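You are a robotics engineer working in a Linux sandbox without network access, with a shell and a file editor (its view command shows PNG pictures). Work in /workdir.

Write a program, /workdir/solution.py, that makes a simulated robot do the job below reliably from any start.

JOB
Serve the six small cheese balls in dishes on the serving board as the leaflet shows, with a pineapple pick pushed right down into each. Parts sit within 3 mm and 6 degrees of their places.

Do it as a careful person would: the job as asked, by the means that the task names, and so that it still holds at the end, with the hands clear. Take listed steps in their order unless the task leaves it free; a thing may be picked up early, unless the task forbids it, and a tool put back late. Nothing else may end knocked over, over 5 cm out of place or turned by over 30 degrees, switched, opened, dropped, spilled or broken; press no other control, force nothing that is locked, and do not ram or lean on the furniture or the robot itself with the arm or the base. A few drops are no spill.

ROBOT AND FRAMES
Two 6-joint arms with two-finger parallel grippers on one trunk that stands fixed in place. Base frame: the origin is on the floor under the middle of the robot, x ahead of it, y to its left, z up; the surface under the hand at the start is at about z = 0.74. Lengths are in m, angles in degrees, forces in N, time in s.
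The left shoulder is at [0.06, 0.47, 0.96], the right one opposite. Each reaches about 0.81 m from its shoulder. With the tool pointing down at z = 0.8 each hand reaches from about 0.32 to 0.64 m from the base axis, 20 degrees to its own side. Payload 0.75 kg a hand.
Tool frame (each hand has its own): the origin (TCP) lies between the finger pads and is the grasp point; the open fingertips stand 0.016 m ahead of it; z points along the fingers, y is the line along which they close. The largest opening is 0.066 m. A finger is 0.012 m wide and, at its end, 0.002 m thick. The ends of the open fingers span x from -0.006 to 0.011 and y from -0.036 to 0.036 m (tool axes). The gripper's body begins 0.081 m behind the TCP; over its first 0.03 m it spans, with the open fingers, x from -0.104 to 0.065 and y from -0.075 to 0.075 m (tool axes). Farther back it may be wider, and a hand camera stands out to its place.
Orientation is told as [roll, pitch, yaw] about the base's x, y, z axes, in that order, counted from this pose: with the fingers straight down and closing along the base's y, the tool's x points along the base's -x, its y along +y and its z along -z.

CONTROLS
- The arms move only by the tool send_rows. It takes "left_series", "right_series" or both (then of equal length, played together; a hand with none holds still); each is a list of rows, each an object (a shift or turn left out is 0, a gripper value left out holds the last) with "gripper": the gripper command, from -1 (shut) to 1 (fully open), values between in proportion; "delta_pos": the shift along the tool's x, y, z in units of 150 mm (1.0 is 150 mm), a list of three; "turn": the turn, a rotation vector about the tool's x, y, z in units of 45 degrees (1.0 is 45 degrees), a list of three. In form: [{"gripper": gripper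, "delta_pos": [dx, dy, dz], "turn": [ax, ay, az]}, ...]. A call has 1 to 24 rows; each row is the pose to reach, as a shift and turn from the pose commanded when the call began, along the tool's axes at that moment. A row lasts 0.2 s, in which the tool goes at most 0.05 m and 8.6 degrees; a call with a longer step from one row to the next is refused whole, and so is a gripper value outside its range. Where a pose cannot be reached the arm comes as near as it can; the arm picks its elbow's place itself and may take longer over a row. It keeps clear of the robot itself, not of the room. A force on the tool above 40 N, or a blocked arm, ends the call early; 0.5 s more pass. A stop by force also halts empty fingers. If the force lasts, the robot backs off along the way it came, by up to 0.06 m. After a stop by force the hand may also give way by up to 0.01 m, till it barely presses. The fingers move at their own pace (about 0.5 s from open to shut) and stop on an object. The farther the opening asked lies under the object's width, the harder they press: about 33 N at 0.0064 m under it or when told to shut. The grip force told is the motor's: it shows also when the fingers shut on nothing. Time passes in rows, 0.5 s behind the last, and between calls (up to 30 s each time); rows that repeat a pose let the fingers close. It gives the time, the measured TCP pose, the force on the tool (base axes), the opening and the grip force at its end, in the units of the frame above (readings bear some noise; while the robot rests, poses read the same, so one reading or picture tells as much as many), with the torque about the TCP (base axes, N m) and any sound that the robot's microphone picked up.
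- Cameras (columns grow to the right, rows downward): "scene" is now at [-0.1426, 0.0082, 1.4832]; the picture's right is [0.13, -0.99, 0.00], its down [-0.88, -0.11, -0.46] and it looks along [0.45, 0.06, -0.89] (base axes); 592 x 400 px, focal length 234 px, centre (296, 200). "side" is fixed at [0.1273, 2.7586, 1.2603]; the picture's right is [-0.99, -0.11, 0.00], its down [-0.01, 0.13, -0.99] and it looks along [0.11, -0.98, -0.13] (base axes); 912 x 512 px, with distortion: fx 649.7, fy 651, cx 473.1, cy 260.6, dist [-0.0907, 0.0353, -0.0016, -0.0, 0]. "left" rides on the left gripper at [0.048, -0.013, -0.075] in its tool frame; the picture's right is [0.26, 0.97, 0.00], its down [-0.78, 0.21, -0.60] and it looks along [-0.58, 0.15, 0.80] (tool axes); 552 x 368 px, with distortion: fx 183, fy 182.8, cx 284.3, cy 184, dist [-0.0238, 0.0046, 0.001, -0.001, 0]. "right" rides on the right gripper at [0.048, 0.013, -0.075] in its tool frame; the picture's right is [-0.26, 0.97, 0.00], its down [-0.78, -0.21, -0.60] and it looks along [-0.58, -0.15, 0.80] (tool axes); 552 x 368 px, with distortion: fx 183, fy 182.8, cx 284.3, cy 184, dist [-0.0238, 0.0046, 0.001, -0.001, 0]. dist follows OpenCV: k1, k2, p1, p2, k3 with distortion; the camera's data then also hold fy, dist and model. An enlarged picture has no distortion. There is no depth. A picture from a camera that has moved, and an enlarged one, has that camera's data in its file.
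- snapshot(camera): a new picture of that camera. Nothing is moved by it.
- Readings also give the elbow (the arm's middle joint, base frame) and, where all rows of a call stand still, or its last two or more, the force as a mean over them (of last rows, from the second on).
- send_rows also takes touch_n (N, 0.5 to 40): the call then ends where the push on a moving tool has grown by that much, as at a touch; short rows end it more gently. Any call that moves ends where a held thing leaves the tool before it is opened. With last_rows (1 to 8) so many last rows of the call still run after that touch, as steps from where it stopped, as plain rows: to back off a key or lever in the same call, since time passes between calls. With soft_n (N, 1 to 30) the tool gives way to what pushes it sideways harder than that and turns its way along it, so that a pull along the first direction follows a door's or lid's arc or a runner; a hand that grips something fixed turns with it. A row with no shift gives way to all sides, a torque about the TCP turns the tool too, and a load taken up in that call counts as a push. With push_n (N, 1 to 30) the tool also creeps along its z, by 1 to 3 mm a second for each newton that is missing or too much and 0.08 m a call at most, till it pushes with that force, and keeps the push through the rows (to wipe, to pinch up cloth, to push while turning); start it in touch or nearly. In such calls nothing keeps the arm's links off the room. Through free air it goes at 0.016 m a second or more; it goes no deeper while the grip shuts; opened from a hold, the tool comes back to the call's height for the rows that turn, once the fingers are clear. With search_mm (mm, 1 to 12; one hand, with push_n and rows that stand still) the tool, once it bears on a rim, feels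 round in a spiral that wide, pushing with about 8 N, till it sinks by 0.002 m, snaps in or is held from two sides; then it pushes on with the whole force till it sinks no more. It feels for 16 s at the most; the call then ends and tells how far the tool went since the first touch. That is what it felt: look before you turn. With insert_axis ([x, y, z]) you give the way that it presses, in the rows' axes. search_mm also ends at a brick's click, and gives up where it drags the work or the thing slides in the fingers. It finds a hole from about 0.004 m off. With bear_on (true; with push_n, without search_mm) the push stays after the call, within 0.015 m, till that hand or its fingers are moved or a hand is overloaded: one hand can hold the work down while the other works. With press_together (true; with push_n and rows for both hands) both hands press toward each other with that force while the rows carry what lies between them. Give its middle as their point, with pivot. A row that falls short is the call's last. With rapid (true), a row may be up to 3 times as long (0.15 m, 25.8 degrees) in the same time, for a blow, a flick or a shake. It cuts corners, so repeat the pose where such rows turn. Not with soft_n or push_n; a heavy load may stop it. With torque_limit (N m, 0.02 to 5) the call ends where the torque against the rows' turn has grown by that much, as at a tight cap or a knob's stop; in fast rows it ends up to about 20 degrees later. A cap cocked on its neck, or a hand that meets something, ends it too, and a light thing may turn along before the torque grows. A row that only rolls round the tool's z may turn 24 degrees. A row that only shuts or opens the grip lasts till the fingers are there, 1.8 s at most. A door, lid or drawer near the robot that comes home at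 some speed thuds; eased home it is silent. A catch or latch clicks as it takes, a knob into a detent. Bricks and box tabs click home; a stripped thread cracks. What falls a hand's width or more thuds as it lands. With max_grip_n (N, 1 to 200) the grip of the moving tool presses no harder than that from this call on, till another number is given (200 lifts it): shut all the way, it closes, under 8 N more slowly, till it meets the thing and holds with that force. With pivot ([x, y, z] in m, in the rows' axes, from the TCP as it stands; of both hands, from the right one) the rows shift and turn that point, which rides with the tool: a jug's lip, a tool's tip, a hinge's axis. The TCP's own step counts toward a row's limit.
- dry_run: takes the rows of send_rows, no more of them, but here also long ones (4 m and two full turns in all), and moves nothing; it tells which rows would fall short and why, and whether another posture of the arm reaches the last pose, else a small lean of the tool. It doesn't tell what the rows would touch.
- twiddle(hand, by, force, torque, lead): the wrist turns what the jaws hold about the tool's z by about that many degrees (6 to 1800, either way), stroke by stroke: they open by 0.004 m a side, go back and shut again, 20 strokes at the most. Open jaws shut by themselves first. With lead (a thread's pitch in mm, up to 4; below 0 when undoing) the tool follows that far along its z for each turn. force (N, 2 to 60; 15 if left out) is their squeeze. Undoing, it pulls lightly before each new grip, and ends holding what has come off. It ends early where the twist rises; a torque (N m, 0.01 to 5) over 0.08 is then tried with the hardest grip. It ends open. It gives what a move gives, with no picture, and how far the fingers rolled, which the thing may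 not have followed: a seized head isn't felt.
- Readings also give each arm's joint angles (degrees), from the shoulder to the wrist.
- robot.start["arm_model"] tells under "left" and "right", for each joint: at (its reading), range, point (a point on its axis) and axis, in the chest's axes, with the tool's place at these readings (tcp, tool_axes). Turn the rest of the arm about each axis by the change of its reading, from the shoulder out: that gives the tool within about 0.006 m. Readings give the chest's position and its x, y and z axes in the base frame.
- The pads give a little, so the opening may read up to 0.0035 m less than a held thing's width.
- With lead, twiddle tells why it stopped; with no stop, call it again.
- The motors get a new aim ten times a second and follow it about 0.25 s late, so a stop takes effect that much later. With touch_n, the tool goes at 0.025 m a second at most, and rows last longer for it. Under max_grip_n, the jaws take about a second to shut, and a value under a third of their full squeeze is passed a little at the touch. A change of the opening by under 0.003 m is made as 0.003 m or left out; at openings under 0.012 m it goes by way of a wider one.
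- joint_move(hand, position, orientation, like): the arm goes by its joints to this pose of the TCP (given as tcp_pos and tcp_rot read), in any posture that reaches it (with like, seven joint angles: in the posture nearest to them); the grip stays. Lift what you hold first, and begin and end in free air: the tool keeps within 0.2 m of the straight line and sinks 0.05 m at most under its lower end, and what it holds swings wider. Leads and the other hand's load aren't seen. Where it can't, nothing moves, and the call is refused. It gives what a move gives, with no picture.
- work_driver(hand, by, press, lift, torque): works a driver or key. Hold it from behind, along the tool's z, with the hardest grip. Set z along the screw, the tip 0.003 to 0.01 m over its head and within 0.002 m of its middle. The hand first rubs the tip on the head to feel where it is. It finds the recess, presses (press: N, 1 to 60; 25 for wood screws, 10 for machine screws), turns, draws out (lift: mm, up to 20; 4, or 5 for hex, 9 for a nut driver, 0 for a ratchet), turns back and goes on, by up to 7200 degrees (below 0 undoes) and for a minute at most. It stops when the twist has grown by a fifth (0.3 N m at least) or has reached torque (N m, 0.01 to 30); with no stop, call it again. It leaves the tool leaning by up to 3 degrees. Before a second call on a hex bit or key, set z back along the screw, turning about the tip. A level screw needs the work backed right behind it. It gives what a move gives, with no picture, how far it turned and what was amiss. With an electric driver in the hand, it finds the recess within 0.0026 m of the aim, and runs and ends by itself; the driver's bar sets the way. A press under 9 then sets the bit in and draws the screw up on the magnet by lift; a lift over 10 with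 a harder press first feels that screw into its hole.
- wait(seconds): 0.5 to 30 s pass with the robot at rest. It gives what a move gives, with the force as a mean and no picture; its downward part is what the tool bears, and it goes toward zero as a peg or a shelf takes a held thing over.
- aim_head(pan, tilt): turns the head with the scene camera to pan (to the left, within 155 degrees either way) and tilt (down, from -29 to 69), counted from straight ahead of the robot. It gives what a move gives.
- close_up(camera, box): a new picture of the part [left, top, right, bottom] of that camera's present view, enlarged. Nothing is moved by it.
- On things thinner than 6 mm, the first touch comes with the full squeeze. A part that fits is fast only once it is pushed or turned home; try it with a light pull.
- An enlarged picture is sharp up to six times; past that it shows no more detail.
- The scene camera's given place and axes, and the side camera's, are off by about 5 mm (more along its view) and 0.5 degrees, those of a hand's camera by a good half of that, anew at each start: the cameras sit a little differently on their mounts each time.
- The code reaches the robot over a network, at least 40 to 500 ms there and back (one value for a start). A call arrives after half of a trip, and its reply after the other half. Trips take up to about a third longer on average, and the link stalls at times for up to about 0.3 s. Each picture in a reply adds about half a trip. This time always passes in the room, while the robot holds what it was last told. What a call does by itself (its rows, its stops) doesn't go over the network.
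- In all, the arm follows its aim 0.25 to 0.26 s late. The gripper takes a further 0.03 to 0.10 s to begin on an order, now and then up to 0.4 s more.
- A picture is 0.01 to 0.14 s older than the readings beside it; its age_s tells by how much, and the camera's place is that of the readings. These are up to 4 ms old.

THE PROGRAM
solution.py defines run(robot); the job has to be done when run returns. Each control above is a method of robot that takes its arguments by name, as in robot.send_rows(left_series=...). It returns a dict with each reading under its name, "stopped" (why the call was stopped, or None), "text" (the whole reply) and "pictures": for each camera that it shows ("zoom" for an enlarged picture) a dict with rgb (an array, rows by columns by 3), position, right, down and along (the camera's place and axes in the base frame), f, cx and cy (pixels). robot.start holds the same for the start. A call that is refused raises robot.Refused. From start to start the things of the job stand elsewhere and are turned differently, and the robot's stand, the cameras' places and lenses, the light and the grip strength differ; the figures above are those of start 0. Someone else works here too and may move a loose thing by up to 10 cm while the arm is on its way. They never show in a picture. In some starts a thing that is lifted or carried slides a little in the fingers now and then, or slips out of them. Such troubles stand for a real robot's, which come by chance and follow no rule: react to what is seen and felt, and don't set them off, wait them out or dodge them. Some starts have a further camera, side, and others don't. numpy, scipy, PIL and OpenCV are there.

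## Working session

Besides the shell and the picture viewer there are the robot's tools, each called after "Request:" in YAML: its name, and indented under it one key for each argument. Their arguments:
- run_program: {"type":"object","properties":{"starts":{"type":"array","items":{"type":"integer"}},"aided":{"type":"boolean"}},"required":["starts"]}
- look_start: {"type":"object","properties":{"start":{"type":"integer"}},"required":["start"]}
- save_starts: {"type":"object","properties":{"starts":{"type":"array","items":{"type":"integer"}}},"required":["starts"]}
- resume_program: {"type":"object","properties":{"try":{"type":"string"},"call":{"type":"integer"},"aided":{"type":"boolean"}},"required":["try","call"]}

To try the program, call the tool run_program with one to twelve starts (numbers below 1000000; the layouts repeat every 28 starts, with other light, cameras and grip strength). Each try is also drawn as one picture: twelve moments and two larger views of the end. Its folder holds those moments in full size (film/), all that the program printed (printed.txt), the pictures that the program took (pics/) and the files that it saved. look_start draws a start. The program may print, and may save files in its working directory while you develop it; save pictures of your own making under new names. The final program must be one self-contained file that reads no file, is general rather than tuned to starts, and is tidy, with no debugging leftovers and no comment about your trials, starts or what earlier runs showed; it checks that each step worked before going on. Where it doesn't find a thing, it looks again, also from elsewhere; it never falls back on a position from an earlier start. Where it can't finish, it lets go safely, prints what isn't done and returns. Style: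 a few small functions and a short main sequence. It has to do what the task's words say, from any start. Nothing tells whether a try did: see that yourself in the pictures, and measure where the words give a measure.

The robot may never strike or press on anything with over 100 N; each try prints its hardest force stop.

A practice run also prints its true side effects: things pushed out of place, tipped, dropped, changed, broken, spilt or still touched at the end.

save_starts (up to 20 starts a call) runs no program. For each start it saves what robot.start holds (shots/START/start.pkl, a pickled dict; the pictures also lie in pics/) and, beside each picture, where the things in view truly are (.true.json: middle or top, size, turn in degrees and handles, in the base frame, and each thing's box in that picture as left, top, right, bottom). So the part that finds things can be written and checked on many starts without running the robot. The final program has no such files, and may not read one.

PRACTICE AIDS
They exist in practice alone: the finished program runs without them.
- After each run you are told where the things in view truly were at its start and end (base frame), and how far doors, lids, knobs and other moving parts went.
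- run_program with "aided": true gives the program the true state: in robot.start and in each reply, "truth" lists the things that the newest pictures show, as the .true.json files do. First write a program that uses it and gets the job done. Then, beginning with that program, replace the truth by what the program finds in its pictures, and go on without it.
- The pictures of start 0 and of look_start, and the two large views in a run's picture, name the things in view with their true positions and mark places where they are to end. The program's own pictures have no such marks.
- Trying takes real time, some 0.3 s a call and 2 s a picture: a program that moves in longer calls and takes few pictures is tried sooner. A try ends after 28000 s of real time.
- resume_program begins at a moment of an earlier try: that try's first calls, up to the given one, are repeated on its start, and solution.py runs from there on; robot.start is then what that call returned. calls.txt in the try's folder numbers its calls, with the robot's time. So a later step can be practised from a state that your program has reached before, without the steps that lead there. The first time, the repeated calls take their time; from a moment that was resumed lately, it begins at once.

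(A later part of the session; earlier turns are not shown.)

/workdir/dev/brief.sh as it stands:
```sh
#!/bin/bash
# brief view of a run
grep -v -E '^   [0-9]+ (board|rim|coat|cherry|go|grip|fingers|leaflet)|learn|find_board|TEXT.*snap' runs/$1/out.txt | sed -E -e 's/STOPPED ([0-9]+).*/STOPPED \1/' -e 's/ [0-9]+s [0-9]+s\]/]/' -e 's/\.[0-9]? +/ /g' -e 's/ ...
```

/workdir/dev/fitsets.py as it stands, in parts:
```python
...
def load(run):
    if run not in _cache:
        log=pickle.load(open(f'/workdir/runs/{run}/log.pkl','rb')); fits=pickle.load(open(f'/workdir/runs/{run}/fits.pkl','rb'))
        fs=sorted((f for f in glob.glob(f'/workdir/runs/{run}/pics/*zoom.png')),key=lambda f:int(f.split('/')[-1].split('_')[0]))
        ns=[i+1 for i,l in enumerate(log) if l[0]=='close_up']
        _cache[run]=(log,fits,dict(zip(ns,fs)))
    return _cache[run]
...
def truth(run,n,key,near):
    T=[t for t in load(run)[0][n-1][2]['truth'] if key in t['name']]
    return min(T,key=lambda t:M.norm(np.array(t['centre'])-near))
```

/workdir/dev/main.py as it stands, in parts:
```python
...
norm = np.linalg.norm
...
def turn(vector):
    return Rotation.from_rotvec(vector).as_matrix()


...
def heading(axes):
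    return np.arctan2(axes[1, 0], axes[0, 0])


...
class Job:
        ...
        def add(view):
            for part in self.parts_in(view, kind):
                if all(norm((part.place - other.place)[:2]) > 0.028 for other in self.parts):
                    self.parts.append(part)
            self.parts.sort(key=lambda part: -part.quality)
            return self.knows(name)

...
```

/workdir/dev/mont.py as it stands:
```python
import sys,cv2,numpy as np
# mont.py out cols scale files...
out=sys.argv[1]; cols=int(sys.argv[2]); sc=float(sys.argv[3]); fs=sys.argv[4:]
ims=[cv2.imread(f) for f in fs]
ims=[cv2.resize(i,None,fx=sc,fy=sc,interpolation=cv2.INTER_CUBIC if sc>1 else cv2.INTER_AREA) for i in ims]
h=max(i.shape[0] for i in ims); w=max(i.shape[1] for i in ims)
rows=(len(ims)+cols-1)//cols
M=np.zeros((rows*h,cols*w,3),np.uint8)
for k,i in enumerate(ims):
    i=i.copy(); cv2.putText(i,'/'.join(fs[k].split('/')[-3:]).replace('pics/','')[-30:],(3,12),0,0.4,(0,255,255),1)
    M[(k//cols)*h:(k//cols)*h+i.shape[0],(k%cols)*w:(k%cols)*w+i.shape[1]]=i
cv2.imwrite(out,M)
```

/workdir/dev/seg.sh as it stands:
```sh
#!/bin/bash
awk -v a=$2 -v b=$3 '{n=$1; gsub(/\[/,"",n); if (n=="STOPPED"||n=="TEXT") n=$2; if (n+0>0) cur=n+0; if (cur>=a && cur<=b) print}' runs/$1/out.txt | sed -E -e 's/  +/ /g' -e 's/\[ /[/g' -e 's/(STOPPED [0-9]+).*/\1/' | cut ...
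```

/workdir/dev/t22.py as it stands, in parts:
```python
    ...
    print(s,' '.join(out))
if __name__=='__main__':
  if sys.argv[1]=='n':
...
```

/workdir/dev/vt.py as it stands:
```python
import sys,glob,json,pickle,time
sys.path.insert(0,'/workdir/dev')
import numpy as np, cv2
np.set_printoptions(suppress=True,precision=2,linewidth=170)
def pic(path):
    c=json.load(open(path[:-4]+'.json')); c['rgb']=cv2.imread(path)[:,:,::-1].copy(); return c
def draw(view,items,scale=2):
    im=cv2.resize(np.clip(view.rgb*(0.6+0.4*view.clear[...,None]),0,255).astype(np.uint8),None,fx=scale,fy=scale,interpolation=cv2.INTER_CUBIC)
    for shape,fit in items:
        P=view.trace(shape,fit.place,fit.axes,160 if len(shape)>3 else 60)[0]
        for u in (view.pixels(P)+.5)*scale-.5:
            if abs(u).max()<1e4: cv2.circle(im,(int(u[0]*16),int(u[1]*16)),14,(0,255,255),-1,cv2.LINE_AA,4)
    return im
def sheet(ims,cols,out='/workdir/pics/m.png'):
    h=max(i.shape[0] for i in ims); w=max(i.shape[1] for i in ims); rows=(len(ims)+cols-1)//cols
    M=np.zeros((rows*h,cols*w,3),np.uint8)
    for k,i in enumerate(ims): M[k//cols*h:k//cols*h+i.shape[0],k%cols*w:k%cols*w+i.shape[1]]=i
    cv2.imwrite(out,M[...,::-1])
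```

```bash
cd /workdir; dev/seg.sh 021_start7 84 122; echo; dev/seg.sh 021_start22 770 861 | grep -v ' go x\| board '
```

```text
[84 218s 197s] find_board (array([373.3, -4.8, 758. ]), np.float64(-89.6), 0.88)
[86 218s 203s] survey dish(309,175,758,99) dish(437,250,758,99) dish(435,354,758,99) dish(262,279,758,99) dish(456,146,758,99) dish(217,174,758,61)
[86 218s 204s] choose left dish [456.2 146.9 758. ] lean 20 seat 0 goal 0
 89 grip 66.0 -> 65.7 at [460.4 146.4 808.6] q [-39. -48. 84. 8. 36. -28.]
 90 rim q0.99 d[1.1 0.9 -0.6] turn[0. 0. 0.] | true [465. 152. 758.] err [-7.7 -4.2 -0.6] tilt 0 yaw 178.0
 90 rim q0.99 d[0. -0. -0.] turn[0. 0. 0.] | true [465. 152. 758.] err [-7.7 -4.2 -0.6] tilt 0 yaw 178.0
 90 rim q0.99 d[-0.1 0. 0.3] turn[-0.2 0.6 0. ] | true [465. 152. 758.] err [-7.8 -4.2 -0.3] tilt 0 yaw 178.0
 94 go x3 miss [5. -4.6 11.1]
Trouble: the hand does not get there
 95 grip 73.1 -> 66.1 at [465.2 142.1 760. ] q [-39. -42. 85. 11. 26. -32.]
[101 258s 231s] find_board (array([373.4, -4.9, 758. ]), np.float64(-89.6), 0.89)
[103 258s 237s] survey dish(309,175,758,99) dish(437,250,758,99) dish(435,354,758,99) dish(262,279,758,99) dish(456,146,758,99) dish(217,174,758,62)
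[103 258s 238s] choose left dish [456.2 146.9 758. ] lean 20 seat 0 goal 0
 106 grip 66.0 -> 65.7 at [460.1 144.9 810.7] q [-40. -48. 84. 8. 36. -28.]
 107 rim q0.99 d[1.2 0.7 -0.5] turn[0. 0. 0.] | true [465. 152. 758.] err [-7.6 -4.5 -0.5] tilt 0 yaw 178.0
 107 rim q0.99 d[0. 0. -0.] turn[0. 0. 0.] | true [465. 152. 758.] err [-7.6 -4.5 -0.5] tilt 0 yaw 178.0
 107 rim q0.99 d[-0.1 0. 0.2] turn[-0.2 0.4 0. ] | true [465. 152. 758.] err [-7.7 -4.4 -0.3] tilt 0 yaw 178.0
 111 go x3 miss [4.8 -4.1 11.3]
Trouble: the hand does not get there
 112 grip 72.7 -> 65.7 at [465. 142.4 760.4] q [-39. -42. 85. 12. 27. -33.]
[118 297s 268s] find_board (array([373.5, -5. , 758. ]), np.float64(-89.7), 0.89)
[120 297s 276s] survey dish(437,250,758,99) dish(309,175,758,99) dish(262,279,758,99) dish(456,146,758,99) dish(435,354,758,99) dish(217,174,758,61)
[120 297s 277s] choose left dish [437.6 250.6 758. ] lean 15 seat 0 goal 0

 770 cherry+ q0.61 d[-0. 1.2 -1.4] turn[0. 0. 0.] | true [416. 118. 797.5] err [-56.6 -90.3 39. ] tilt 0 yaw 10.0
 770 cherry+ q0.62 d[-0. 0. -0.] turn[0.2 0.4 0. ] | true [416. 118. 797.5] err [-56.6 -90.2 39. ] tilt 0 yaw 10.0
 770 rim q0.95 d[0.3 0.5 -1. ] turn[0. 0. 0.] | true [353. 29. 769.] err [6.4 -0.4 -0.6] tilt 0 yaw -167.0
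 770 rim q0.95 d[0. 0. -0.] turn[-0. 0.2 -0. ] | true [353. 29. 769.] err [6.4 -0.3 -0.6] tilt 0 yaw -167.0
 770 coat+ q0.66 d[1.7 -1.6 -0. ] turn[0. 0. 0.] | true [354. 27. 773.] err [7.2 0.1 0.4] tilt 0 yaw 1.0
 774 cherry+ q0.60 d[0. 0.2 -0.2] turn[0. 0. 0.] | true [416. 118. 797.5] err [-54.5 -92.8 6.4] tilt 0 yaw 10.0
 774 cherry+ q0.61 d[-0.1 -0.4 0.5] turn[1.3 0.5 0. ] | true [416. 118. 797.5] err [-54.7 -93.2 6.9] tilt 0 yaw 10.0
 TEXT 776 heard: snap
 779 rim q0.91 d[0.2 0.3 -1.1] turn[0. 0. 0.] | true [353. 28. 769.] err [6.3 0.5 -0.7] tilt 0 yaw -167.0
 779 rim q0.91 d[0. 0.1 -0.2] turn[0.9 -0. -0. ] | true [353. 28. 769.] err [6.3 0.6 -0.8] tilt 0 yaw -167.0
 779 cherry++ q0.69 d[-0.4 -1. -0. ] turn[0.3 0.1 0.7] | true [416. 118. 797.5] err [-57.1 -90.5 0.3] tilt 0 yaw 10.0
 780 grip 34.0 -> 34.2 at [359.6 27.4 797.5] q [57. -33. 56. 12. 53. -51.]
 783 rim q0.95 d[0.3 0.9 -1.1] turn[0. 0. 0.] | true [353. 28. 769.] err [6.2 0.6 -1.1] tilt 0 yaw -167.0
 783 rim q0.95 d[0. 0. -0.1] turn[0.1 0.1 -0. ] | true [353. 28. 769.] err [6.2 0.6 -1.2] tilt 0 yaw -167.0
 783 cherry++ q0.74 d[-0.5 -1.1 0. ] turn[-0.5 -0.3 0.3] | true [416. 118. 797.5] err [-57.3 -90.5 -0.1] tilt 0 yaw 10.0
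[783 1607s 1531s] misfit 0.40 [3, 3, 3, 3, 3, 2]
 786 rim q0.95 d[0.2 0.9 -1. ] turn[0. 0. 0.] | true [353. 28. 769.] err [6.4 0.7 -0.7] tilt 0 yaw -167.0
 786 rim q0.95 d[0. 0. -0.] turn[0. 0.2 0. ] | true [353. 28. 769.] err [6.4 0.7 -0.7] tilt 0 yaw -167.0
 786 cherry++ q0.75 d[-0.5 -1. 0. ] turn[-0.4 -0.3 0.3] | true [416. 118. 797.5] err [-57. -90.3 0.3] tilt 0 yaw 10.0
[786 1610s 1534s] misfit 0.36 [3, 3, 3, 3, 3, 2]
 792 rim q0.93 d[-1. -1.5 -0.7] turn[0. 0. 0.] | true [428. 40. 769.] err [8.9 -0. -0.6] tilt 0 yaw 63.0
 792 rim q0.93 d[-0. -0. 0.] turn[0.2 0.1 -0. ] | true [428. 40. 769.] err [8.9 -0. -0.6] tilt 0 yaw 63.0
 792 cherry++ q0.79 d[1.5 2.3 0. ] turn[-0. 1. 1.2] | true [505. 58. 797.5] err [-66.6 -15.7 0.4] tilt 0 yaw 10.0
[792 1624s 1543s] misfit 0.92 [3, 3, 3, 2, 3, 3]
 801 rim q0.94 d[0. -0.4 -1.2] turn[0. 0. 0.] | true [505. 57. 769.] err [7.8 -0.7 -1.2] tilt 0 yaw -81.0
 801 rim q0.94 d[-0. 0.1 0.1] turn[0.5 0.1 -0. ] | true [505. 57. 769.] err [7.8 -0.7 -1.1] tilt 0 yaw -81.0
 801 cherry++ q0.87 d[-0.3 0.8 0. ] turn[0.7 0.1 -1.7] | true [505. 58. 797.5] err [7.5 -0.9 -0.2] tilt 0 yaw 10.0
[801 1648s 1557s] misfit 0.30 [3, 2, 3, 2, 3, 3]
 806 rim q0.94 d[-1.6 -2. -0.6] turn[0. 0. 0.] | true [337. 101. 769.] err [7.1 -2.3 -0.4] tilt 0 yaw 3.0
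 806 rim q0.94 d[0. -0.1 -0.2] turn[-0.3 -0.4 0. ] | true [337. 101. 769.] err [7.1 -2.4 -0.6] tilt 0 yaw 3.0
 806 cherry++ q0.88 d[-1.2 -1.4 0. ] turn[0.7 0. -0.7] | true [416. 118. 797.5] err [-73.1 -20.8 0.6] tilt 0 yaw 10.0
[806 1658s 1563s] misfit 1.48 [3, 3, 3, 2, 2, 3]
 811 rim q0.94 d[0.9 0.5 -0.6] turn[0. 0. 0.] | true [416. 118. 769.] err [7.2 -1.5 -1.1] tilt 0 yaw 42.0
 811 rim q0.94 d[0. -0.1 -0.1] turn[-0.3 -0.3 0. ] | true [416. 118. 769.] err [7.2 -1.5 -1.2] tilt 0 yaw 42.0
 811 cherry++ q0.74 d[0. 0.2 0. ] turn[0.5 -0.1 -0.2] | true [416. 118. 797.5] err [7.2 -1.2 -0.1] tilt 0 yaw 10.0
[811 1666s 1569s] misfit 0.40 [3, 3, 2, 2, 2, 3]
 816 rim q0.94 d[-0.6 0.3 -0.3] turn[0. 0. 0.] | true [491. 132. 769.] err [7. -0.4 -1.4] tilt 0 yaw -64.0
 816 rim q0.94 d[-0. -0. -0.] turn[-0.1 -0. -0. ] | true [491. 132. 769.] err [7. -0.4 -1.4] tilt 0 yaw -64.0
 816 cherry++ q0.78 d[0.8 0.6 0. ] turn[0.7 -0.1 -0.7] | true [492. 133. 797.5] err [6.7 -0.8 -0.4] tilt 0 yaw 11.0
[816 1674s 1575s] misfit 0.32 [2, 3, 3, 2, 2, 3]
[821 1686s 1586s] find_board (array([429.4, 79.1, 758. ]), np.float64(-169.3), 0.71)
[823 1686s 1595s] survey pick(343,99,798,77) pick(438,42,798,77)
[823 1686s 1595s] choose left pick [438.4 42.2 798.5] lean 20 seat 3 goal 3
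 827 grip 34.0 -> 34.2 at [437.7 41.3 856. ] q [-46. -42. 63. -11. 53. 42.]
 829 rim q0.94 d[-1.1 -2.5 -0.8] turn[0. 0. 0.] | true [428. 40. 769.] err [7.5 -1.1 -0.8] tilt 0 yaw 63.0
 829 rim q0.94 d[0. -0. -0.] turn[0. 0. -0.] | true [428. 40. 769.] err [7.5 -1.1 -0.8] tilt 0 yaw 63.0
 829 cherry++ q0.78 d[1.1 1.9 0. ] turn[0.1 -0.3 0.7] | true [505. 58. 797.5] err [-68.5 -17.2 0.3] tilt 0 yaw 10.0
 833 grip 1.0 -> 17.3 at [436.5 39.6 795.3] q [-46. -37. 65. -13. 46. 46.]
 834 rim q0.91 d[-1.6 -2.3 -0.1] turn[0. 0. 0.] | true [428. 40. 769.] err [7. -0.8 -0.1] tilt 0 yaw 62.0
 834 rim q0.91 d[0. -0.1 -0.1] turn[-0.5 -0.3 0. ] | true [428. 40. 769.] err [7. -1. -0.2] tilt 0 yaw 62.0
 834 cherry++ q0.70 d[2. 1.6 0.1] turn[1.3 1.8 0.7] | true [505. 58. 797.5] err [-68. -17.3 1.1] tilt 0 yaw 10.0
 836 rim q0.91 d[-1.8 -2.6 -0.4] turn[0. 0. 0.] | true [428. 40. 769.] err [6.8 -1.2 -0.4] tilt 0 yaw 62.0
 836 rim q0.91 d[0. -0.1 -0.1] turn[-0.5 -0.3 0. ] | true [428. 40. 769.] err [6.8 -1.3 -0.5] tilt 0 yaw 62.0
 836 cherry++ q0.68 d[1.3 1.5 0.3] turn[1.5 1.8 0.8] | true [505. 58. 797.5] err [-68.9 -17.6 1. ] tilt 0 yaw 10.0
 837 grip 34.0 -> 34.3 at [435.2 39.4 795.9] q [-46. -37. 65. -13. 46. 46.]
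 840 rim q0.94 d[-1.1 -2.3 -0.7] turn[0. 0. 0.] | true [428. 40. 769.] err [7.3 -0.9 -0.6] tilt 0 yaw 62.0
 840 rim q0.94 d[0. -0. -0.1] turn[-0.1 -0.2 -0. ] | true [428. 40. 769.] err [7.3 -0.9 -0.6] tilt 0 yaw 62.0
 840 cherry++ q0.78 d[-0. 2.1 0. ] turn[0.5 0. 0.9] | true [505. 58. 797.5] err [-69.7 -16.8 0.5] tilt 0 yaw 10.0
[840 1724s 1619s] misfit 0.70 [3, 3, 3, 2, 2, 3]
[840 1724s 1619s] choose left pick [343.9 99.8 798.5] lean 20 seat 4 goal 4
 844 grip 34.0 -> 34.3 at [343. 99.3 855.7] q [-50. -60. 94. -14. 40. 45.]
 846 rim q0.94 d[-1.2 -2. -0.8] turn[0. 0. 0.] | true [337. 101. 769.] err [7.3 -2.4 -0.4] tilt 0 yaw 3.0
 846 rim q0.94 d[0. -0.1 -0.1] turn[-0.3 -0.4 0. ] | true [337. 101. 769.] err [7.3 -2.5 -0.5] tilt 0 yaw 3.0
 846 cherry++ q0.88 d[-1.2 -1.4 0. ] turn[0.6 0.1 -0.7] | true [416. 118. 797.5] err [-72.9 -20.8 0.7] tilt 0 yaw 10.0
 849 grip 1.0 -> 17.2 at [343.7 95.2 795.3] q [-50. -53. 95. -17. 32. 50.]
 851 rim q0.92 d[-1.9 -2. -0.4] turn[0. 0. 0.] | true [337. 101. 769.] err [6.5 -2.4 0.1] tilt 0 yaw 3.0
 851 rim q0.92 d[0. -0.2 -0.1] turn[-0.6 -0.5 0. ] | true [337. 101. 769.] err [6.6 -2.6 -0.1] tilt 0 yaw 3.0
 851 cherry++ q0.80 d[3.1 0.8 1.1] turn[1.3 0.4 -0.1] | true [416. 118. 797.5] err [-69.3 -18.5 2.2] tilt 0 yaw 10.0
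 853 rim q0.91 d[-2. -2. -0.3] turn[0. 0. 0.] | true [337. 101. 769.] err [6.4 -2.4 0.1] tilt 0 yaw 3.0
 853 rim q0.91 d[0. -0.2 -0.1] turn[-0.6 -0.5 -0. ] | true [337. 101. 769.] err [6.5 -2.6 -0. ] tilt 0 yaw 3.0
 853 cherry++ q0.79 d[1.5 0.5 1.1] turn[1.5 0.2 -0.3] | true [416. 118. 797.5] err [-71.1 -19. 2.2] tilt 0 yaw 10.0
 854 grip 34.0 -> 34.2 at [343.2 97.9 796.4] q [-50. -53. 96. -17. 32. 50.]
 857 rim q0.94 d[-1.4 -1.3 -0.5] turn[0. 0. 0.] | true [337. 101. 769.] err [7.1 -2.4 -0.3] tilt 0 yaw 3.0
 857 rim q0.94 d[0. -0.1 -0.2] turn[-0.3 -0.4 -0. ] | true [337. 101. 769.] err [7.1 -2.5 -0.5] tilt 0 yaw 3.0
 857 cherry++ q0.87 d[1. 1.3 0. ] turn[0.5 0.1 -1.3] | true [416. 118. 797.5] err [-70.8 -18.1 0.7] tilt 0 yaw 10.0
[857 1751s 1643s] misfit 0.55 [3, 3, 3, 3, 2, 3]
All six are served.
END calls 861 sim 1763.5 real 1649
```

View /workdir/runs/021_start10/film.png

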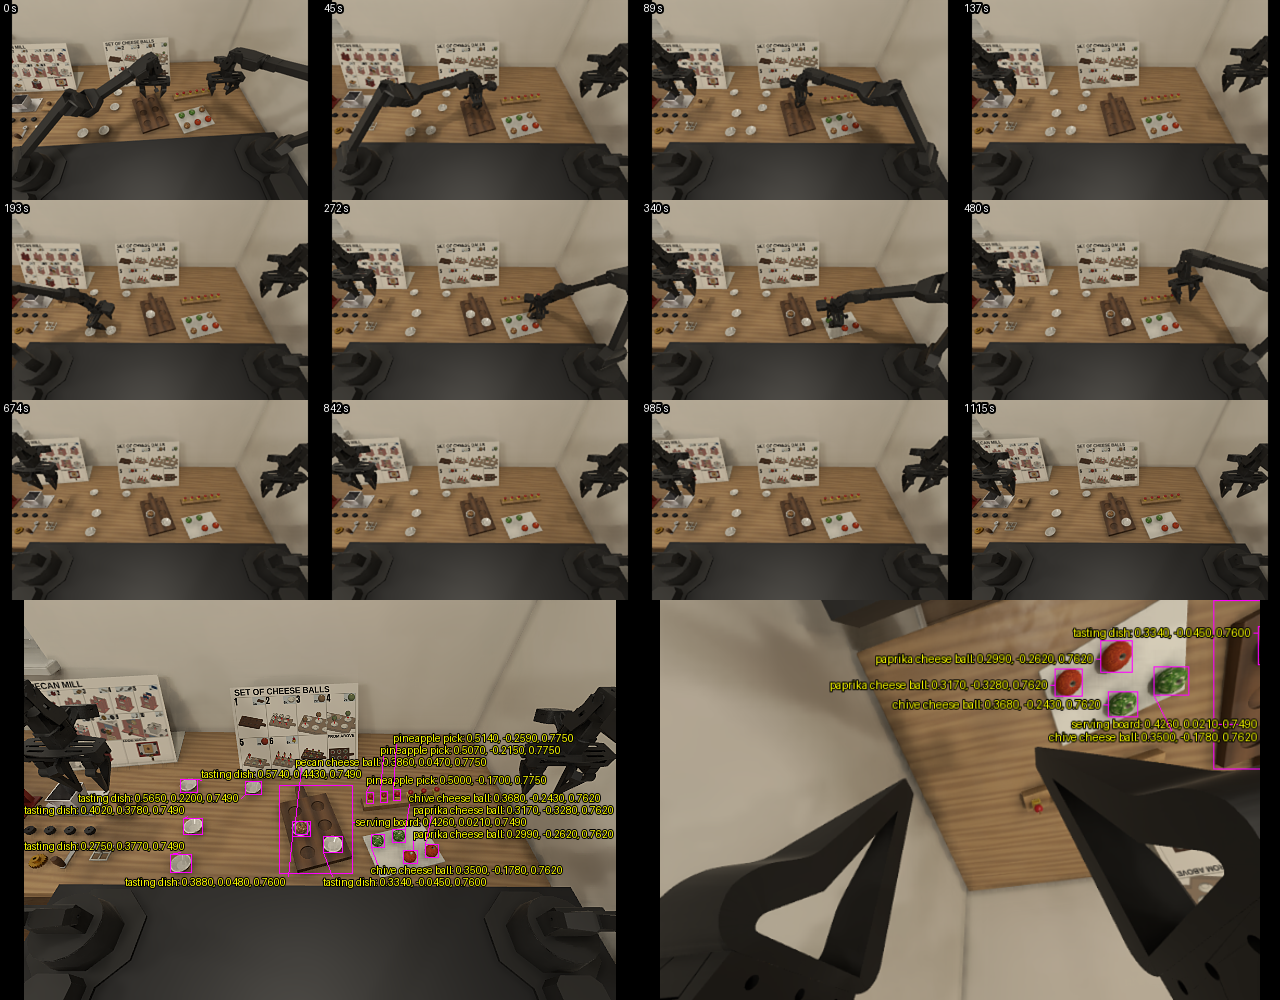

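```bash
cd /workdir; cat > dev/track.py <<'E'
"""changes of the true places of things, call by call"""
import pickle,sys,numpy as np
L=pickle.load(open(f'/workdir/runs/{sys.argv[1]}/log.pkl','rb')); a=int(sys.argv[2]); b=int(sys.argv[3]); key=sys.argv[4:] or ['']
last=None
for n,(name,k,r) in enumerate(L,1):
    T=r.get('truth')
    if not T or name!='close_up': continue
    if last is not None and a<=n<=b:
        out=[]
        for t in T:
            if not any(x in t['name'] for x in key): continue
            c=np.array(t['centre']); same=[u for u in last if u['name']==t['name']]
            if not same: continue
            u=min(same,key=lambda u:np.linalg.norm(np.array(u['centre'])-c)); d=(c-u['centre'])*1000
            if 1.3<np.linalg.norm(d)<15: out.append('%s(%d,%d,%d) d%s'%(t['name'][:7],*c*1000,d.round().astype(int)))
        if out: print(n,' | '.join(out))
    if last is None: last=list(T)
    else:
        keep=[u for u in last if all(np.linalg.norm(np.array(u['centre'])-t['centre'])>0.012 or t['name']!=u['name'] for t in T)]
        last=list(T)+keep
E
python3 dev/track.py 021_start22 480 861 ball dish board; dev/brief.sh 021_start22 | tail -22
```

```text
528 pecan c(492,133,777) d[0 1 2]
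531 pecan c(492,133,775) d[ 0  0 -2]
576 chive c(354,27,775) d[2 0 0]
613 chive c(353,26,775) d[-1 -1  0]
626 chive c(354,27,775) d[1 1 0]
645 chive c(416,118,777) d[-1 -1  2]
648 chive c(416,118,775) d[ 0  0 -2]
677 pecan c(426,41,776) d[-2  0  1]
697 pecan c(430,42,776) d[4 1 1]
703 pecan c(429,43,776) d[-1  2  0]
734 paprika(339,101,775) d[ 1 -1  0]
740 paprika(338,99,776) d[-1 -2  1]
744 paprika(338,99,778) d[0 0 2]
746 paprika(337,99,776) d[-1  0 -2]
752 paprika(336,100,775) d[-1  1 -1]
779 chive c(352,27,776) d[-2  1  1]
836 pecan c(428,43,776) d[-1  0  1]
851 paprika(340,103,777) d[4 3 2]
853 paprika(339,102,777) d[-1 -1  0]
856 paprika(338,103,775) d[-1  1 -2]
[390] right paprika ball [ 301 -306 761 ] lean 30 seat 1 goal 1 [427] m 0.25
[427] right paprika ball [ 279 -241 761 ] lean 25 seat 4 goal 4 [458] m 0.75
[458] right paprika ball [346 102 774 ] lean 25 seat 4 goal 4 [473] m 0.69
* [480] survey pick(491,-349,768,74) pick(485,-304,768,73) pick(468,-168,768,73) pick(473,-213,768,72) pick(497,-394,768,71) pick(480,-258,768,71)
[480] right pick [ 473 -213 768 ] lean 20 seat 5 goal 0[502] left pick [359 28 798.5] lean 20 seat 0 goal 0 [532] m 0.31
[532] right pick [ 468 -168 768 ] lean 20 seat 5 goal 1[558] left pick [359 28 798.5] lean 20 seat 1 goal 1 [591] m 0.29
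[591] right pick [ 480 -258 768 ] lean 20 seat 5 goal 2[617] left pick [359 28 798.5] lean 20 seat 2 goal 2 [649] m 0.29
[649] right pick [ 485 -304 768 ] lean 25 seat 3 goal 3 [681] m 0.75
[681] left pick [436 40 798.5] lean 20 seat 3 goal 3 [707] m 0.72
[707] right pick [ 491 -349 768 ] lean 25 seat 4 goal 4 [753] m 0.53
[753] right pick [ 497 -394 768 ] lean 15 seat 5 goal 5 [783] m 0.40
 [786] m 0.36
 [792] m 0.92
 [801] m 0.30
 [806] m 1.48
 [811] m 0.40
 [816] m 0.32
* [823] survey pick(343,99,798,77) pick(438,42,798,77)
[823] left pick [438 42 798.5] lean 20 seat 3 goal 3 [840] m 0.70
[840] left pick [343 99 798.5] lean 20 seat 4 goal 4 [857] m 0.55
* All six are served.
* END calls 861 sim 1763 real 1649
```

```bash
cd /workdir; dev/seg.sh 021_start22 728 754 | grep -v ' go x'; dev/seg.sh 021_start22 803 806;  python3 dev/mont.py pics/m.png 3 0.9 runs/021_start22/fits/{0752,0753,0805,0806,0680,0681}.jpg
```

```text
 728 cherry+ q0.58 d[-0.3 1.8 -0.9] turn[0. 0. 0.] | true [416. 118. 797.5] err [-73.4 -17. 38.6] tilt 0 yaw 10.0
 728 cherry+ q0.60 d[0. 0.1 -0. ] turn[0.5 -0.1 0. ] | true [416. 118. 797.5] err [-73.4 -16.9 38.6] tilt 0 yaw 10.0
 728 rim q0.92 d[-0.5 -0.2 -1.2] turn[0. 0. 0.] | true [337. 101. 769.] err [6.6 0.1 -0.4] tilt 0 yaw 3.0
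 728 rim q0.92 d[-0. -0.1 0.1] turn[-0.9 0.1 -0. ] | true [337. 101. 769.] err [6.6 -0. -0.3] tilt 0 yaw 3.0
 728 coat+ q0.89 d[0.9 1.4 0.1] turn[0. 0. 0.] | true [338. 102. 773.] err [6.5 0.5 0.6] tilt 0 yaw -104.0
 734 cherry+ q0.61 d[0.2 -0.2 0.1] turn[0. 0. 0.] | true [416. 118. 797.5] err [-71.5 -15.6 8. ] tilt 0 yaw 10.0
 734 cherry+ q0.60 d[0. -0.1 0.2] turn[0.9 -0.1 0. ] | true [416. 118. 797.5] err [-71.5 -15.8 8.1] tilt 0 yaw 10.0
 TEXT 738 heard: snap
 740 rim q0.91 d[-0.8 -0.5 -0.8] turn[0. 0. 0.] | true [337. 101. 769.] err [6.4 -0.2 -0.1] tilt 0 yaw 3.0
 740 rim q0.91 d[-0. 0.3 -0.1] turn[0.9 -0.2 -0. ] | true [337. 101. 769.] err [6.4 0. -0.2] tilt 0 yaw 3.0
 740 cherry++ q0.70 d[0.4 -1.4 0.4] turn[-1.6 0.1 -0. ] | true [416. 118. 797.5] err [-72.2 -18.6 1.3] tilt 0 yaw 10.0
 744 rim q0.91 d[-0.5 -0.7 -0.7] turn[0. 0. 0.] | true [337. 101. 769.] err [6.6 -0.4 0. ] tilt 0 yaw 3.0
 744 rim q0.91 d[-0. 0.2 -0.1] turn[0.9 -0.2 0. ] | true [337. 101. 769.] err [6.6 -0.2 -0.1] tilt 0 yaw 3.0
 744 cherry++ q0.75 d[-0. -1.4 2.1] turn[-2.1 -0.3 -0.3] | true [416. 118. 797.5] err [-72.4 -18.8 3.1] tilt 0 yaw 10.0
 746 rim q0.91 d[-0.8 -0.5 -0.9] turn[0. 0. 0.] | true [337. 101. 769.] err [6.4 -0.2 -0.2] tilt 0 yaw 3.0
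 746 rim q0.91 d[0. 0.3 -0.2] turn[0.9 -0.1 0. ] | true [337. 101. 769.] err [6.4 0.1 -0.3] tilt 0 yaw 3.0
 746 cherry++ q0.75 d[-0.4 -1. 0.9] turn[-1.7 -0.3 -0.3] | true [416. 118. 797.5] err [-73. -18.2 1.8] tilt 0 yaw 10.0
 750 grip 34.0 -> 34.2 at [343.6 100.8 798.6] q [60. -25. 43. 19. 51. -51.]
 752 board q0.53 d[-0.4 -0.6 0.9] turn[-0. -0.1 -0.1] | true [422.4 78.7 758. ] err [5.1 -0.3 0.9] tilt 0 yaw -169.0
 753 rim q0.93 d[-0.2 0.5 -1.1] turn[0. 0. 0.] | true [337. 101. 769.] err [6.6 0.3 -0.3] tilt 0 yaw 3.0
 753 rim q0.93 d[-0. -0.2 0.3] turn[-1.1 0. 0. ] | true [337. 101. 769.] err [6.6 0.1 -0. ] tilt 0 yaw 3.0
 753 cherry++ q0.84 d[-1.4 -0.8 0. ] turn[-0.8 -0.1 0.5] | true [416. 118. 797.5] err [-73.8 -17.5 0.7] tilt 0 yaw 10.0
[753 1546s 1475s] misfit 0.53 [3, 3, 3, 3, 2, 2]
[753 1546s 1476s] choose right pick [497.4 -394.6 768. ] lean 15 seat 5 goal 5
 805 board q0.54 d[0.4 -1.4 0.2] turn[-0. 0.1 -0. ] | true [422.4 78.7 758. ] err [7. -0.8 0.2] tilt 0 yaw -169.0
 806 rim q0.94 d[-1.6 -2. -0.6] turn[0. 0. 0.] | true [337. 101. 769.] err [7.1 -2.3 -0.4] tilt 0 yaw 3.0
 806 rim q0.94 d[0. -0.1 -0.2] turn[-0.3 -0.4 0. ] | true [337. 101. 769.] err [7.1 -2.4 -0.6] tilt 0 yaw 3.0
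 806 cherry++ q0.88 d[-1.2 -1.4 0. ] turn[0.7 0. -0.7] | true [416. 118. 797.5] err [-73.1 -20.8 0.6] tilt 0 yaw 10.0
[806 1658s 1563s] misfit 1.48 [3, 3, 3, 2, 2, 3]
```

View /workdir/pics/m.png

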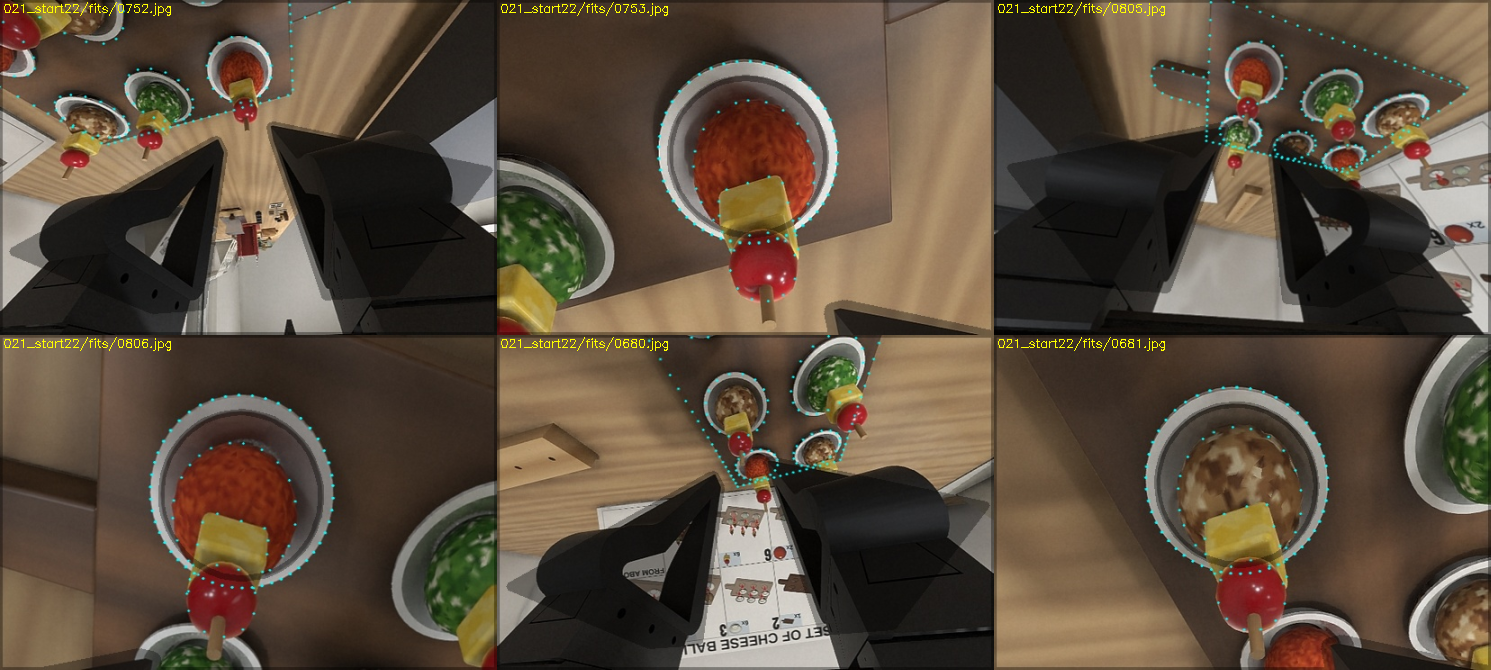

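```bash
cd /workdir; cat dev/fitsets.py; cat dev/t15.py | head -60; ls runs/021_start22 runs/021_start22/pics | head -20; nproc; du -sh runs; df -h /workdir | tail -1
```

```text
from vt import *
import main as M
_cache={}
def load(run):
    if run not in _cache:
        log=pickle.load(open(f'/workdir/runs/{run}/log.pkl','rb')); fits=pickle.load(open(f'/workdir/runs/{run}/fits.pkl','rb'))
        fs=sorted((f for f in glob.glob(f'/workdir/runs/{run}/pics/*zoom.png')),key=lambda f:int(f.split('/')[-1].split('_')[0]))
        ns=[i+1 for i,l in enumerate(log) if l[0]=='close_up']
        _cache[run]=(log,fits,dict(zip(ns,fs)))
    return _cache[run]
def view(run,n):
    log,fits,files=load(run); f=[x for x in fits if x[0]==n][0]
    v=M.View(pic(files[n])); v.eye,v.axes=f[2],f[3]; return v
def truth(run,n,key,near):
    T=[t for t in load(run)[0][n-1][2]['truth'] if key in t['name']]
    return min(T,key=lambda t:M.norm(np.array(t['centre'])-near))
from fitsets import *
import re,os
np.set_printoptions(suppress=True,precision=2,linewidth=170)
runs=sorted(r for r in os.listdir('/workdir/runs') if r[:3] in('019','020') and r!='019_start19')
class J(M.Job):
    def __init__(s): s.absences=M.Counter(); s.layers=[0]*6; s.snapped=set(range(6))
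D=[];S=[];B=[];t0=time.time()
for run in runs:
    log,fits,files=load(run)
    checks={int(m[1]) for m in re.finditer(r'\[(\d+) \S+ \S+\] check misfit (\S+)',open(f'/workdir/runs/{run}/out.txt').read())}
    board=None; by={}
    for f in fits:
        if f[1]=='board': board=f[-1]
        by.setdefault(f[0],[]).append((f,board))
    for n in sorted(checks):
        F={f[1]:f for f,b in by[n]}; v=view(run,n); j=J(); j.board=b=M.Fit(*by[n][0][1])
        k=M.norm(b.place+M.SEATS@b.axes.T-F['rim'][-1][0],axis=1).argmin(); count=3 if 'cherry+' in F else 2 if 'coat+' in F else 1
        try: st=j.measure_stack(v,k,count)
        except M.Trouble as e: print(run,n,e); continue
        td=truth(run,n,'dish',st[1].place); fw=-v.axes[:2,1]/M.norm(v.axes[:2,1]); R=np.array([fw,[-fw[1],fw[0]]])
        D.append((count,td['tilt'],np.degrees(M.tilt(st[1].axes)),st[1].quality,(st[1].place-st[0].place)[2]*1e3))
        if td['tilt']>3 or D[-1][2]>1 or st[1].quality<0.6 and count==1: print('dish',run,n,np.array(D[-1]))
        if count>1:
            tl=truth(run,n,'ball',st[1].place); e=R@((st[2].place-st[1].place)[:2]-(np.array(tl['centre'])-td['centre'])[:2])*1e3
            if count==2:
                a=M.ball_axes(v,st[2].place); B.append((*e,st[2].quality))
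                if M.tilt(a)>0.1 or tl['tilt']>5: print('ball',run,n,tl['tilt'],np.degrees(M.tilt(a)))
            else:
                tp=truth(run,n,'pine',st[2].place); near=M.norm(tp['centre']-st[2].place)<0.02
                S.append((*e,st[2].quality,np.degrees(M.tilt(st[2].axes)),(np.degrees(M.heading(st[2].axes))-tp['yaw']+45)%90-45 if near else np.nan))
                if M.norm(e)>1.6: print('spiked',run,n,np.array(S[-1]))
D,S,B=map(np.array,(D,S,B))
for c in (1,2,3): d=D[(D[:,0]==c)&(D[:,1]<3)]; print('dish',c,len(d),'q',np.sort(d[:,3])[[0,1,len(d)//2]],'z',d[:,4].mean().round(2),d[:,4].std().round(2))
print('ball',len(B),B.mean(0),B.std(0),B[:,2].min()); print('spiked',len(S),np.nanmean(S,0),np.nanstd(S,0),S[:,2].min(),S[:,3].max(),time.time()-t0)
runs/021_start22:
calls.txt
film
film.png
fits
fits.pkl
log.pkl
out.txt
pics
printed.txt
solution.py

runs/021_start22/pics:
000_left.json
000_left.png
000_right.json
000_right.png
000_scene.json
000_scene.png
000_side.json
2
1.9G	runs
/dev/vda        252G  3.4G   78G   5% /
```

```bash
cd /workdir/dev; cat > t23.py <<'E'
"""error of the dish-against-seat measure"""
from fitsets import *
import re,os
np.set_printoptions(suppress=True,precision=2,linewidth=170)
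runs=sorted(r for r in os.listdir('/workdir/runs') if r[:3] in('021',))
def cases(run):
    log,fits,files=load(run); last=None; done=set()
    for f in fits:
        if f[1]=='board': last=f
        if f[1]=='rim' and last and f[0]==last[0]+1 and f[0] not in done and abs(f[4][2]-last[-1][0][2]-0.011)<0.003:
            done.add(f[0]); yield last,f
def true_offset(run,n,near):
    b=truth(run,n,'board',near); d=truth(run,n,'dish',near)
    R=M.turn(np.radians(b['yaw'])*M.Z); S=(np.array(b['centre'])+(M.SEATS-0.03*M.X)@R.T)
    k=M.norm((S-d['centre'])[:,:2],axis=1).argmin(); return (d['centre']-S[k])[:2],k
if __name__=='__main__':
    E=[]
    for run in runs:
        for b,f in cases(run):
            off=np.array(truth(run,f[0],'board',f[4])['centre'])+M.turn(M.heading(b[-1][1])*M.Z)@(-0.03*M.X)-b[-1][0]; off[2]=0
            t,k=true_offset(run,f[0],f[-1][0]+off)
            e=((f[-1][0]-f[4])[:2]-t)*1e3; fw=-f[3][:2,1]/M.norm(f[3][:2,1]); R=np.array([fw,[-fw[1],fw[0]]])
            left=M.norm(f[2]-f[4]-0)>0
            E.append((*(R@e),(f[-1][0]-f[4])[2]*1e3,b[-1][2],(b[-1][0][2]-0.758)*1e3,runs.index(run),k,f[0]))
    E=np.array(E); print(len(E),E[:,:5].mean(0),E[:,:5].std(0)); r=M.norm(E[:,:2],axis=1); print(np.percentile(r,[50,75,90,95,99]))
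    for i,run in enumerate(runs): s=E[E[:,5]==i]; print(run,len(s),s[:,:5].mean(0),s[:,:5].std(0))
    print(E[np.argsort(-r)[:14]])
E
python3 t23.py
```

```text
306 [-0.2   0.31 -0.26  0.68  0.12] [2.39 1.38 0.72 0.1  0.39]
[1.   1.45 2.02 2.25 3.01]
021_start0 28 [-0.84  0.43 -0.34  0.64 -0.03] [0.73 0.81 0.41 0.09 0.27]
021_start1 6 [-4.73  0.08  0.93  0.75  0.12] [9.25 0.62 2.7  0.03 0.23]
021_start10 3 [-0.01  0.33 -0.05  0.79  0.13] [0.88 0.98 0.22 0.01 0.06]
021_start15 6 [-0.12 -0.46 -0.14  0.75  0.17] [0.57 0.71 0.27 0.05 0.28]
021_start19 31 [-0.56  0.22 -0.33  0.64  0.17] [0.72 0.62 0.34 0.08 0.37]
021_start21 31 [ 0.48 -0.03 -0.12  0.76 -0.09] [0.59 0.44 0.28 0.06 0.24]
021_start22 41 [-0.51  0.64 -0.52  0.63  0.03] [0.96 0.55 0.41 0.1  0.5 ]
021_start25 32 [ 0.16  0.27 -0.41  0.64  0.04] [0.66 0.74 0.33 0.09 0.33]
021_start27 28 [ 0.4   0.78  0.04  0.72 -0.03] [1.   0.66 0.33 0.06 0.3 ]
021_start6 16 [ 0.56 -0.05  0.16  0.76 -0.04] [0.32 0.49 0.16 0.07 0.18]
021_start7 48 [-0.08  0.18 -0.4   0.66  0.22] [4.34 3.11 1.18 0.08 0.33]
021_start8 36 [-0.15  0.39 -0.31  0.66  0.55] [0.67 0.49 0.35 0.11 0.41]
[[ 28.45  20.51   6.88   0.66   0.25  10.     1.   161.  ]
 [-25.4    1.11   6.94   0.72  -0.28   1.     2.    94.  ]
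 [ -4.04   1.57  -2.22   0.78   0.73  10.     2.   269.  ]
 [ -1.73  -2.48  -1.2    0.53   0.67  10.     1.   948.  ]
 [ -2.58   1.17  -0.19   0.75   0.34   4.     5.   142.  ]
 [ -2.55   1.2   -1.31   0.6    0.94   6.     5.   512.  ]
 [ -2.49   1.32  -1.22   0.61   0.89   6.     5.   568.  ]
 [ -1.45  -2.41  -0.9    0.57   0.84  10.     1.   609.  ]
 [ -2.42   1.19  -1.2    0.57   0.93   6.     5.   627.  ]
 [ -2.44   1.15  -0.56   0.78   0.1    0.     3.   151.  ]
 [ -1.5    2.18   0.49   0.67  -0.47   8.     0.   287.  ]
 [ -1.62   1.95  -0.26   0.74   0.25   8.     0.   320.  ]
 [ -2.41   0.24  -1.17   0.57   0.54  10.     5.   928.  ]
 [ -2.34  -0.01  -0.83   0.72   0.53  10.     5.   450.  ]]
```

```bash
cd /workdir; python3 dev/mont.py pics/m.png 2 1.5 runs/021_start22/fits/{0511,0567}.jpg runs/021_start7/fits/{0947,0268}.jpg
```

```text
(no output)
```

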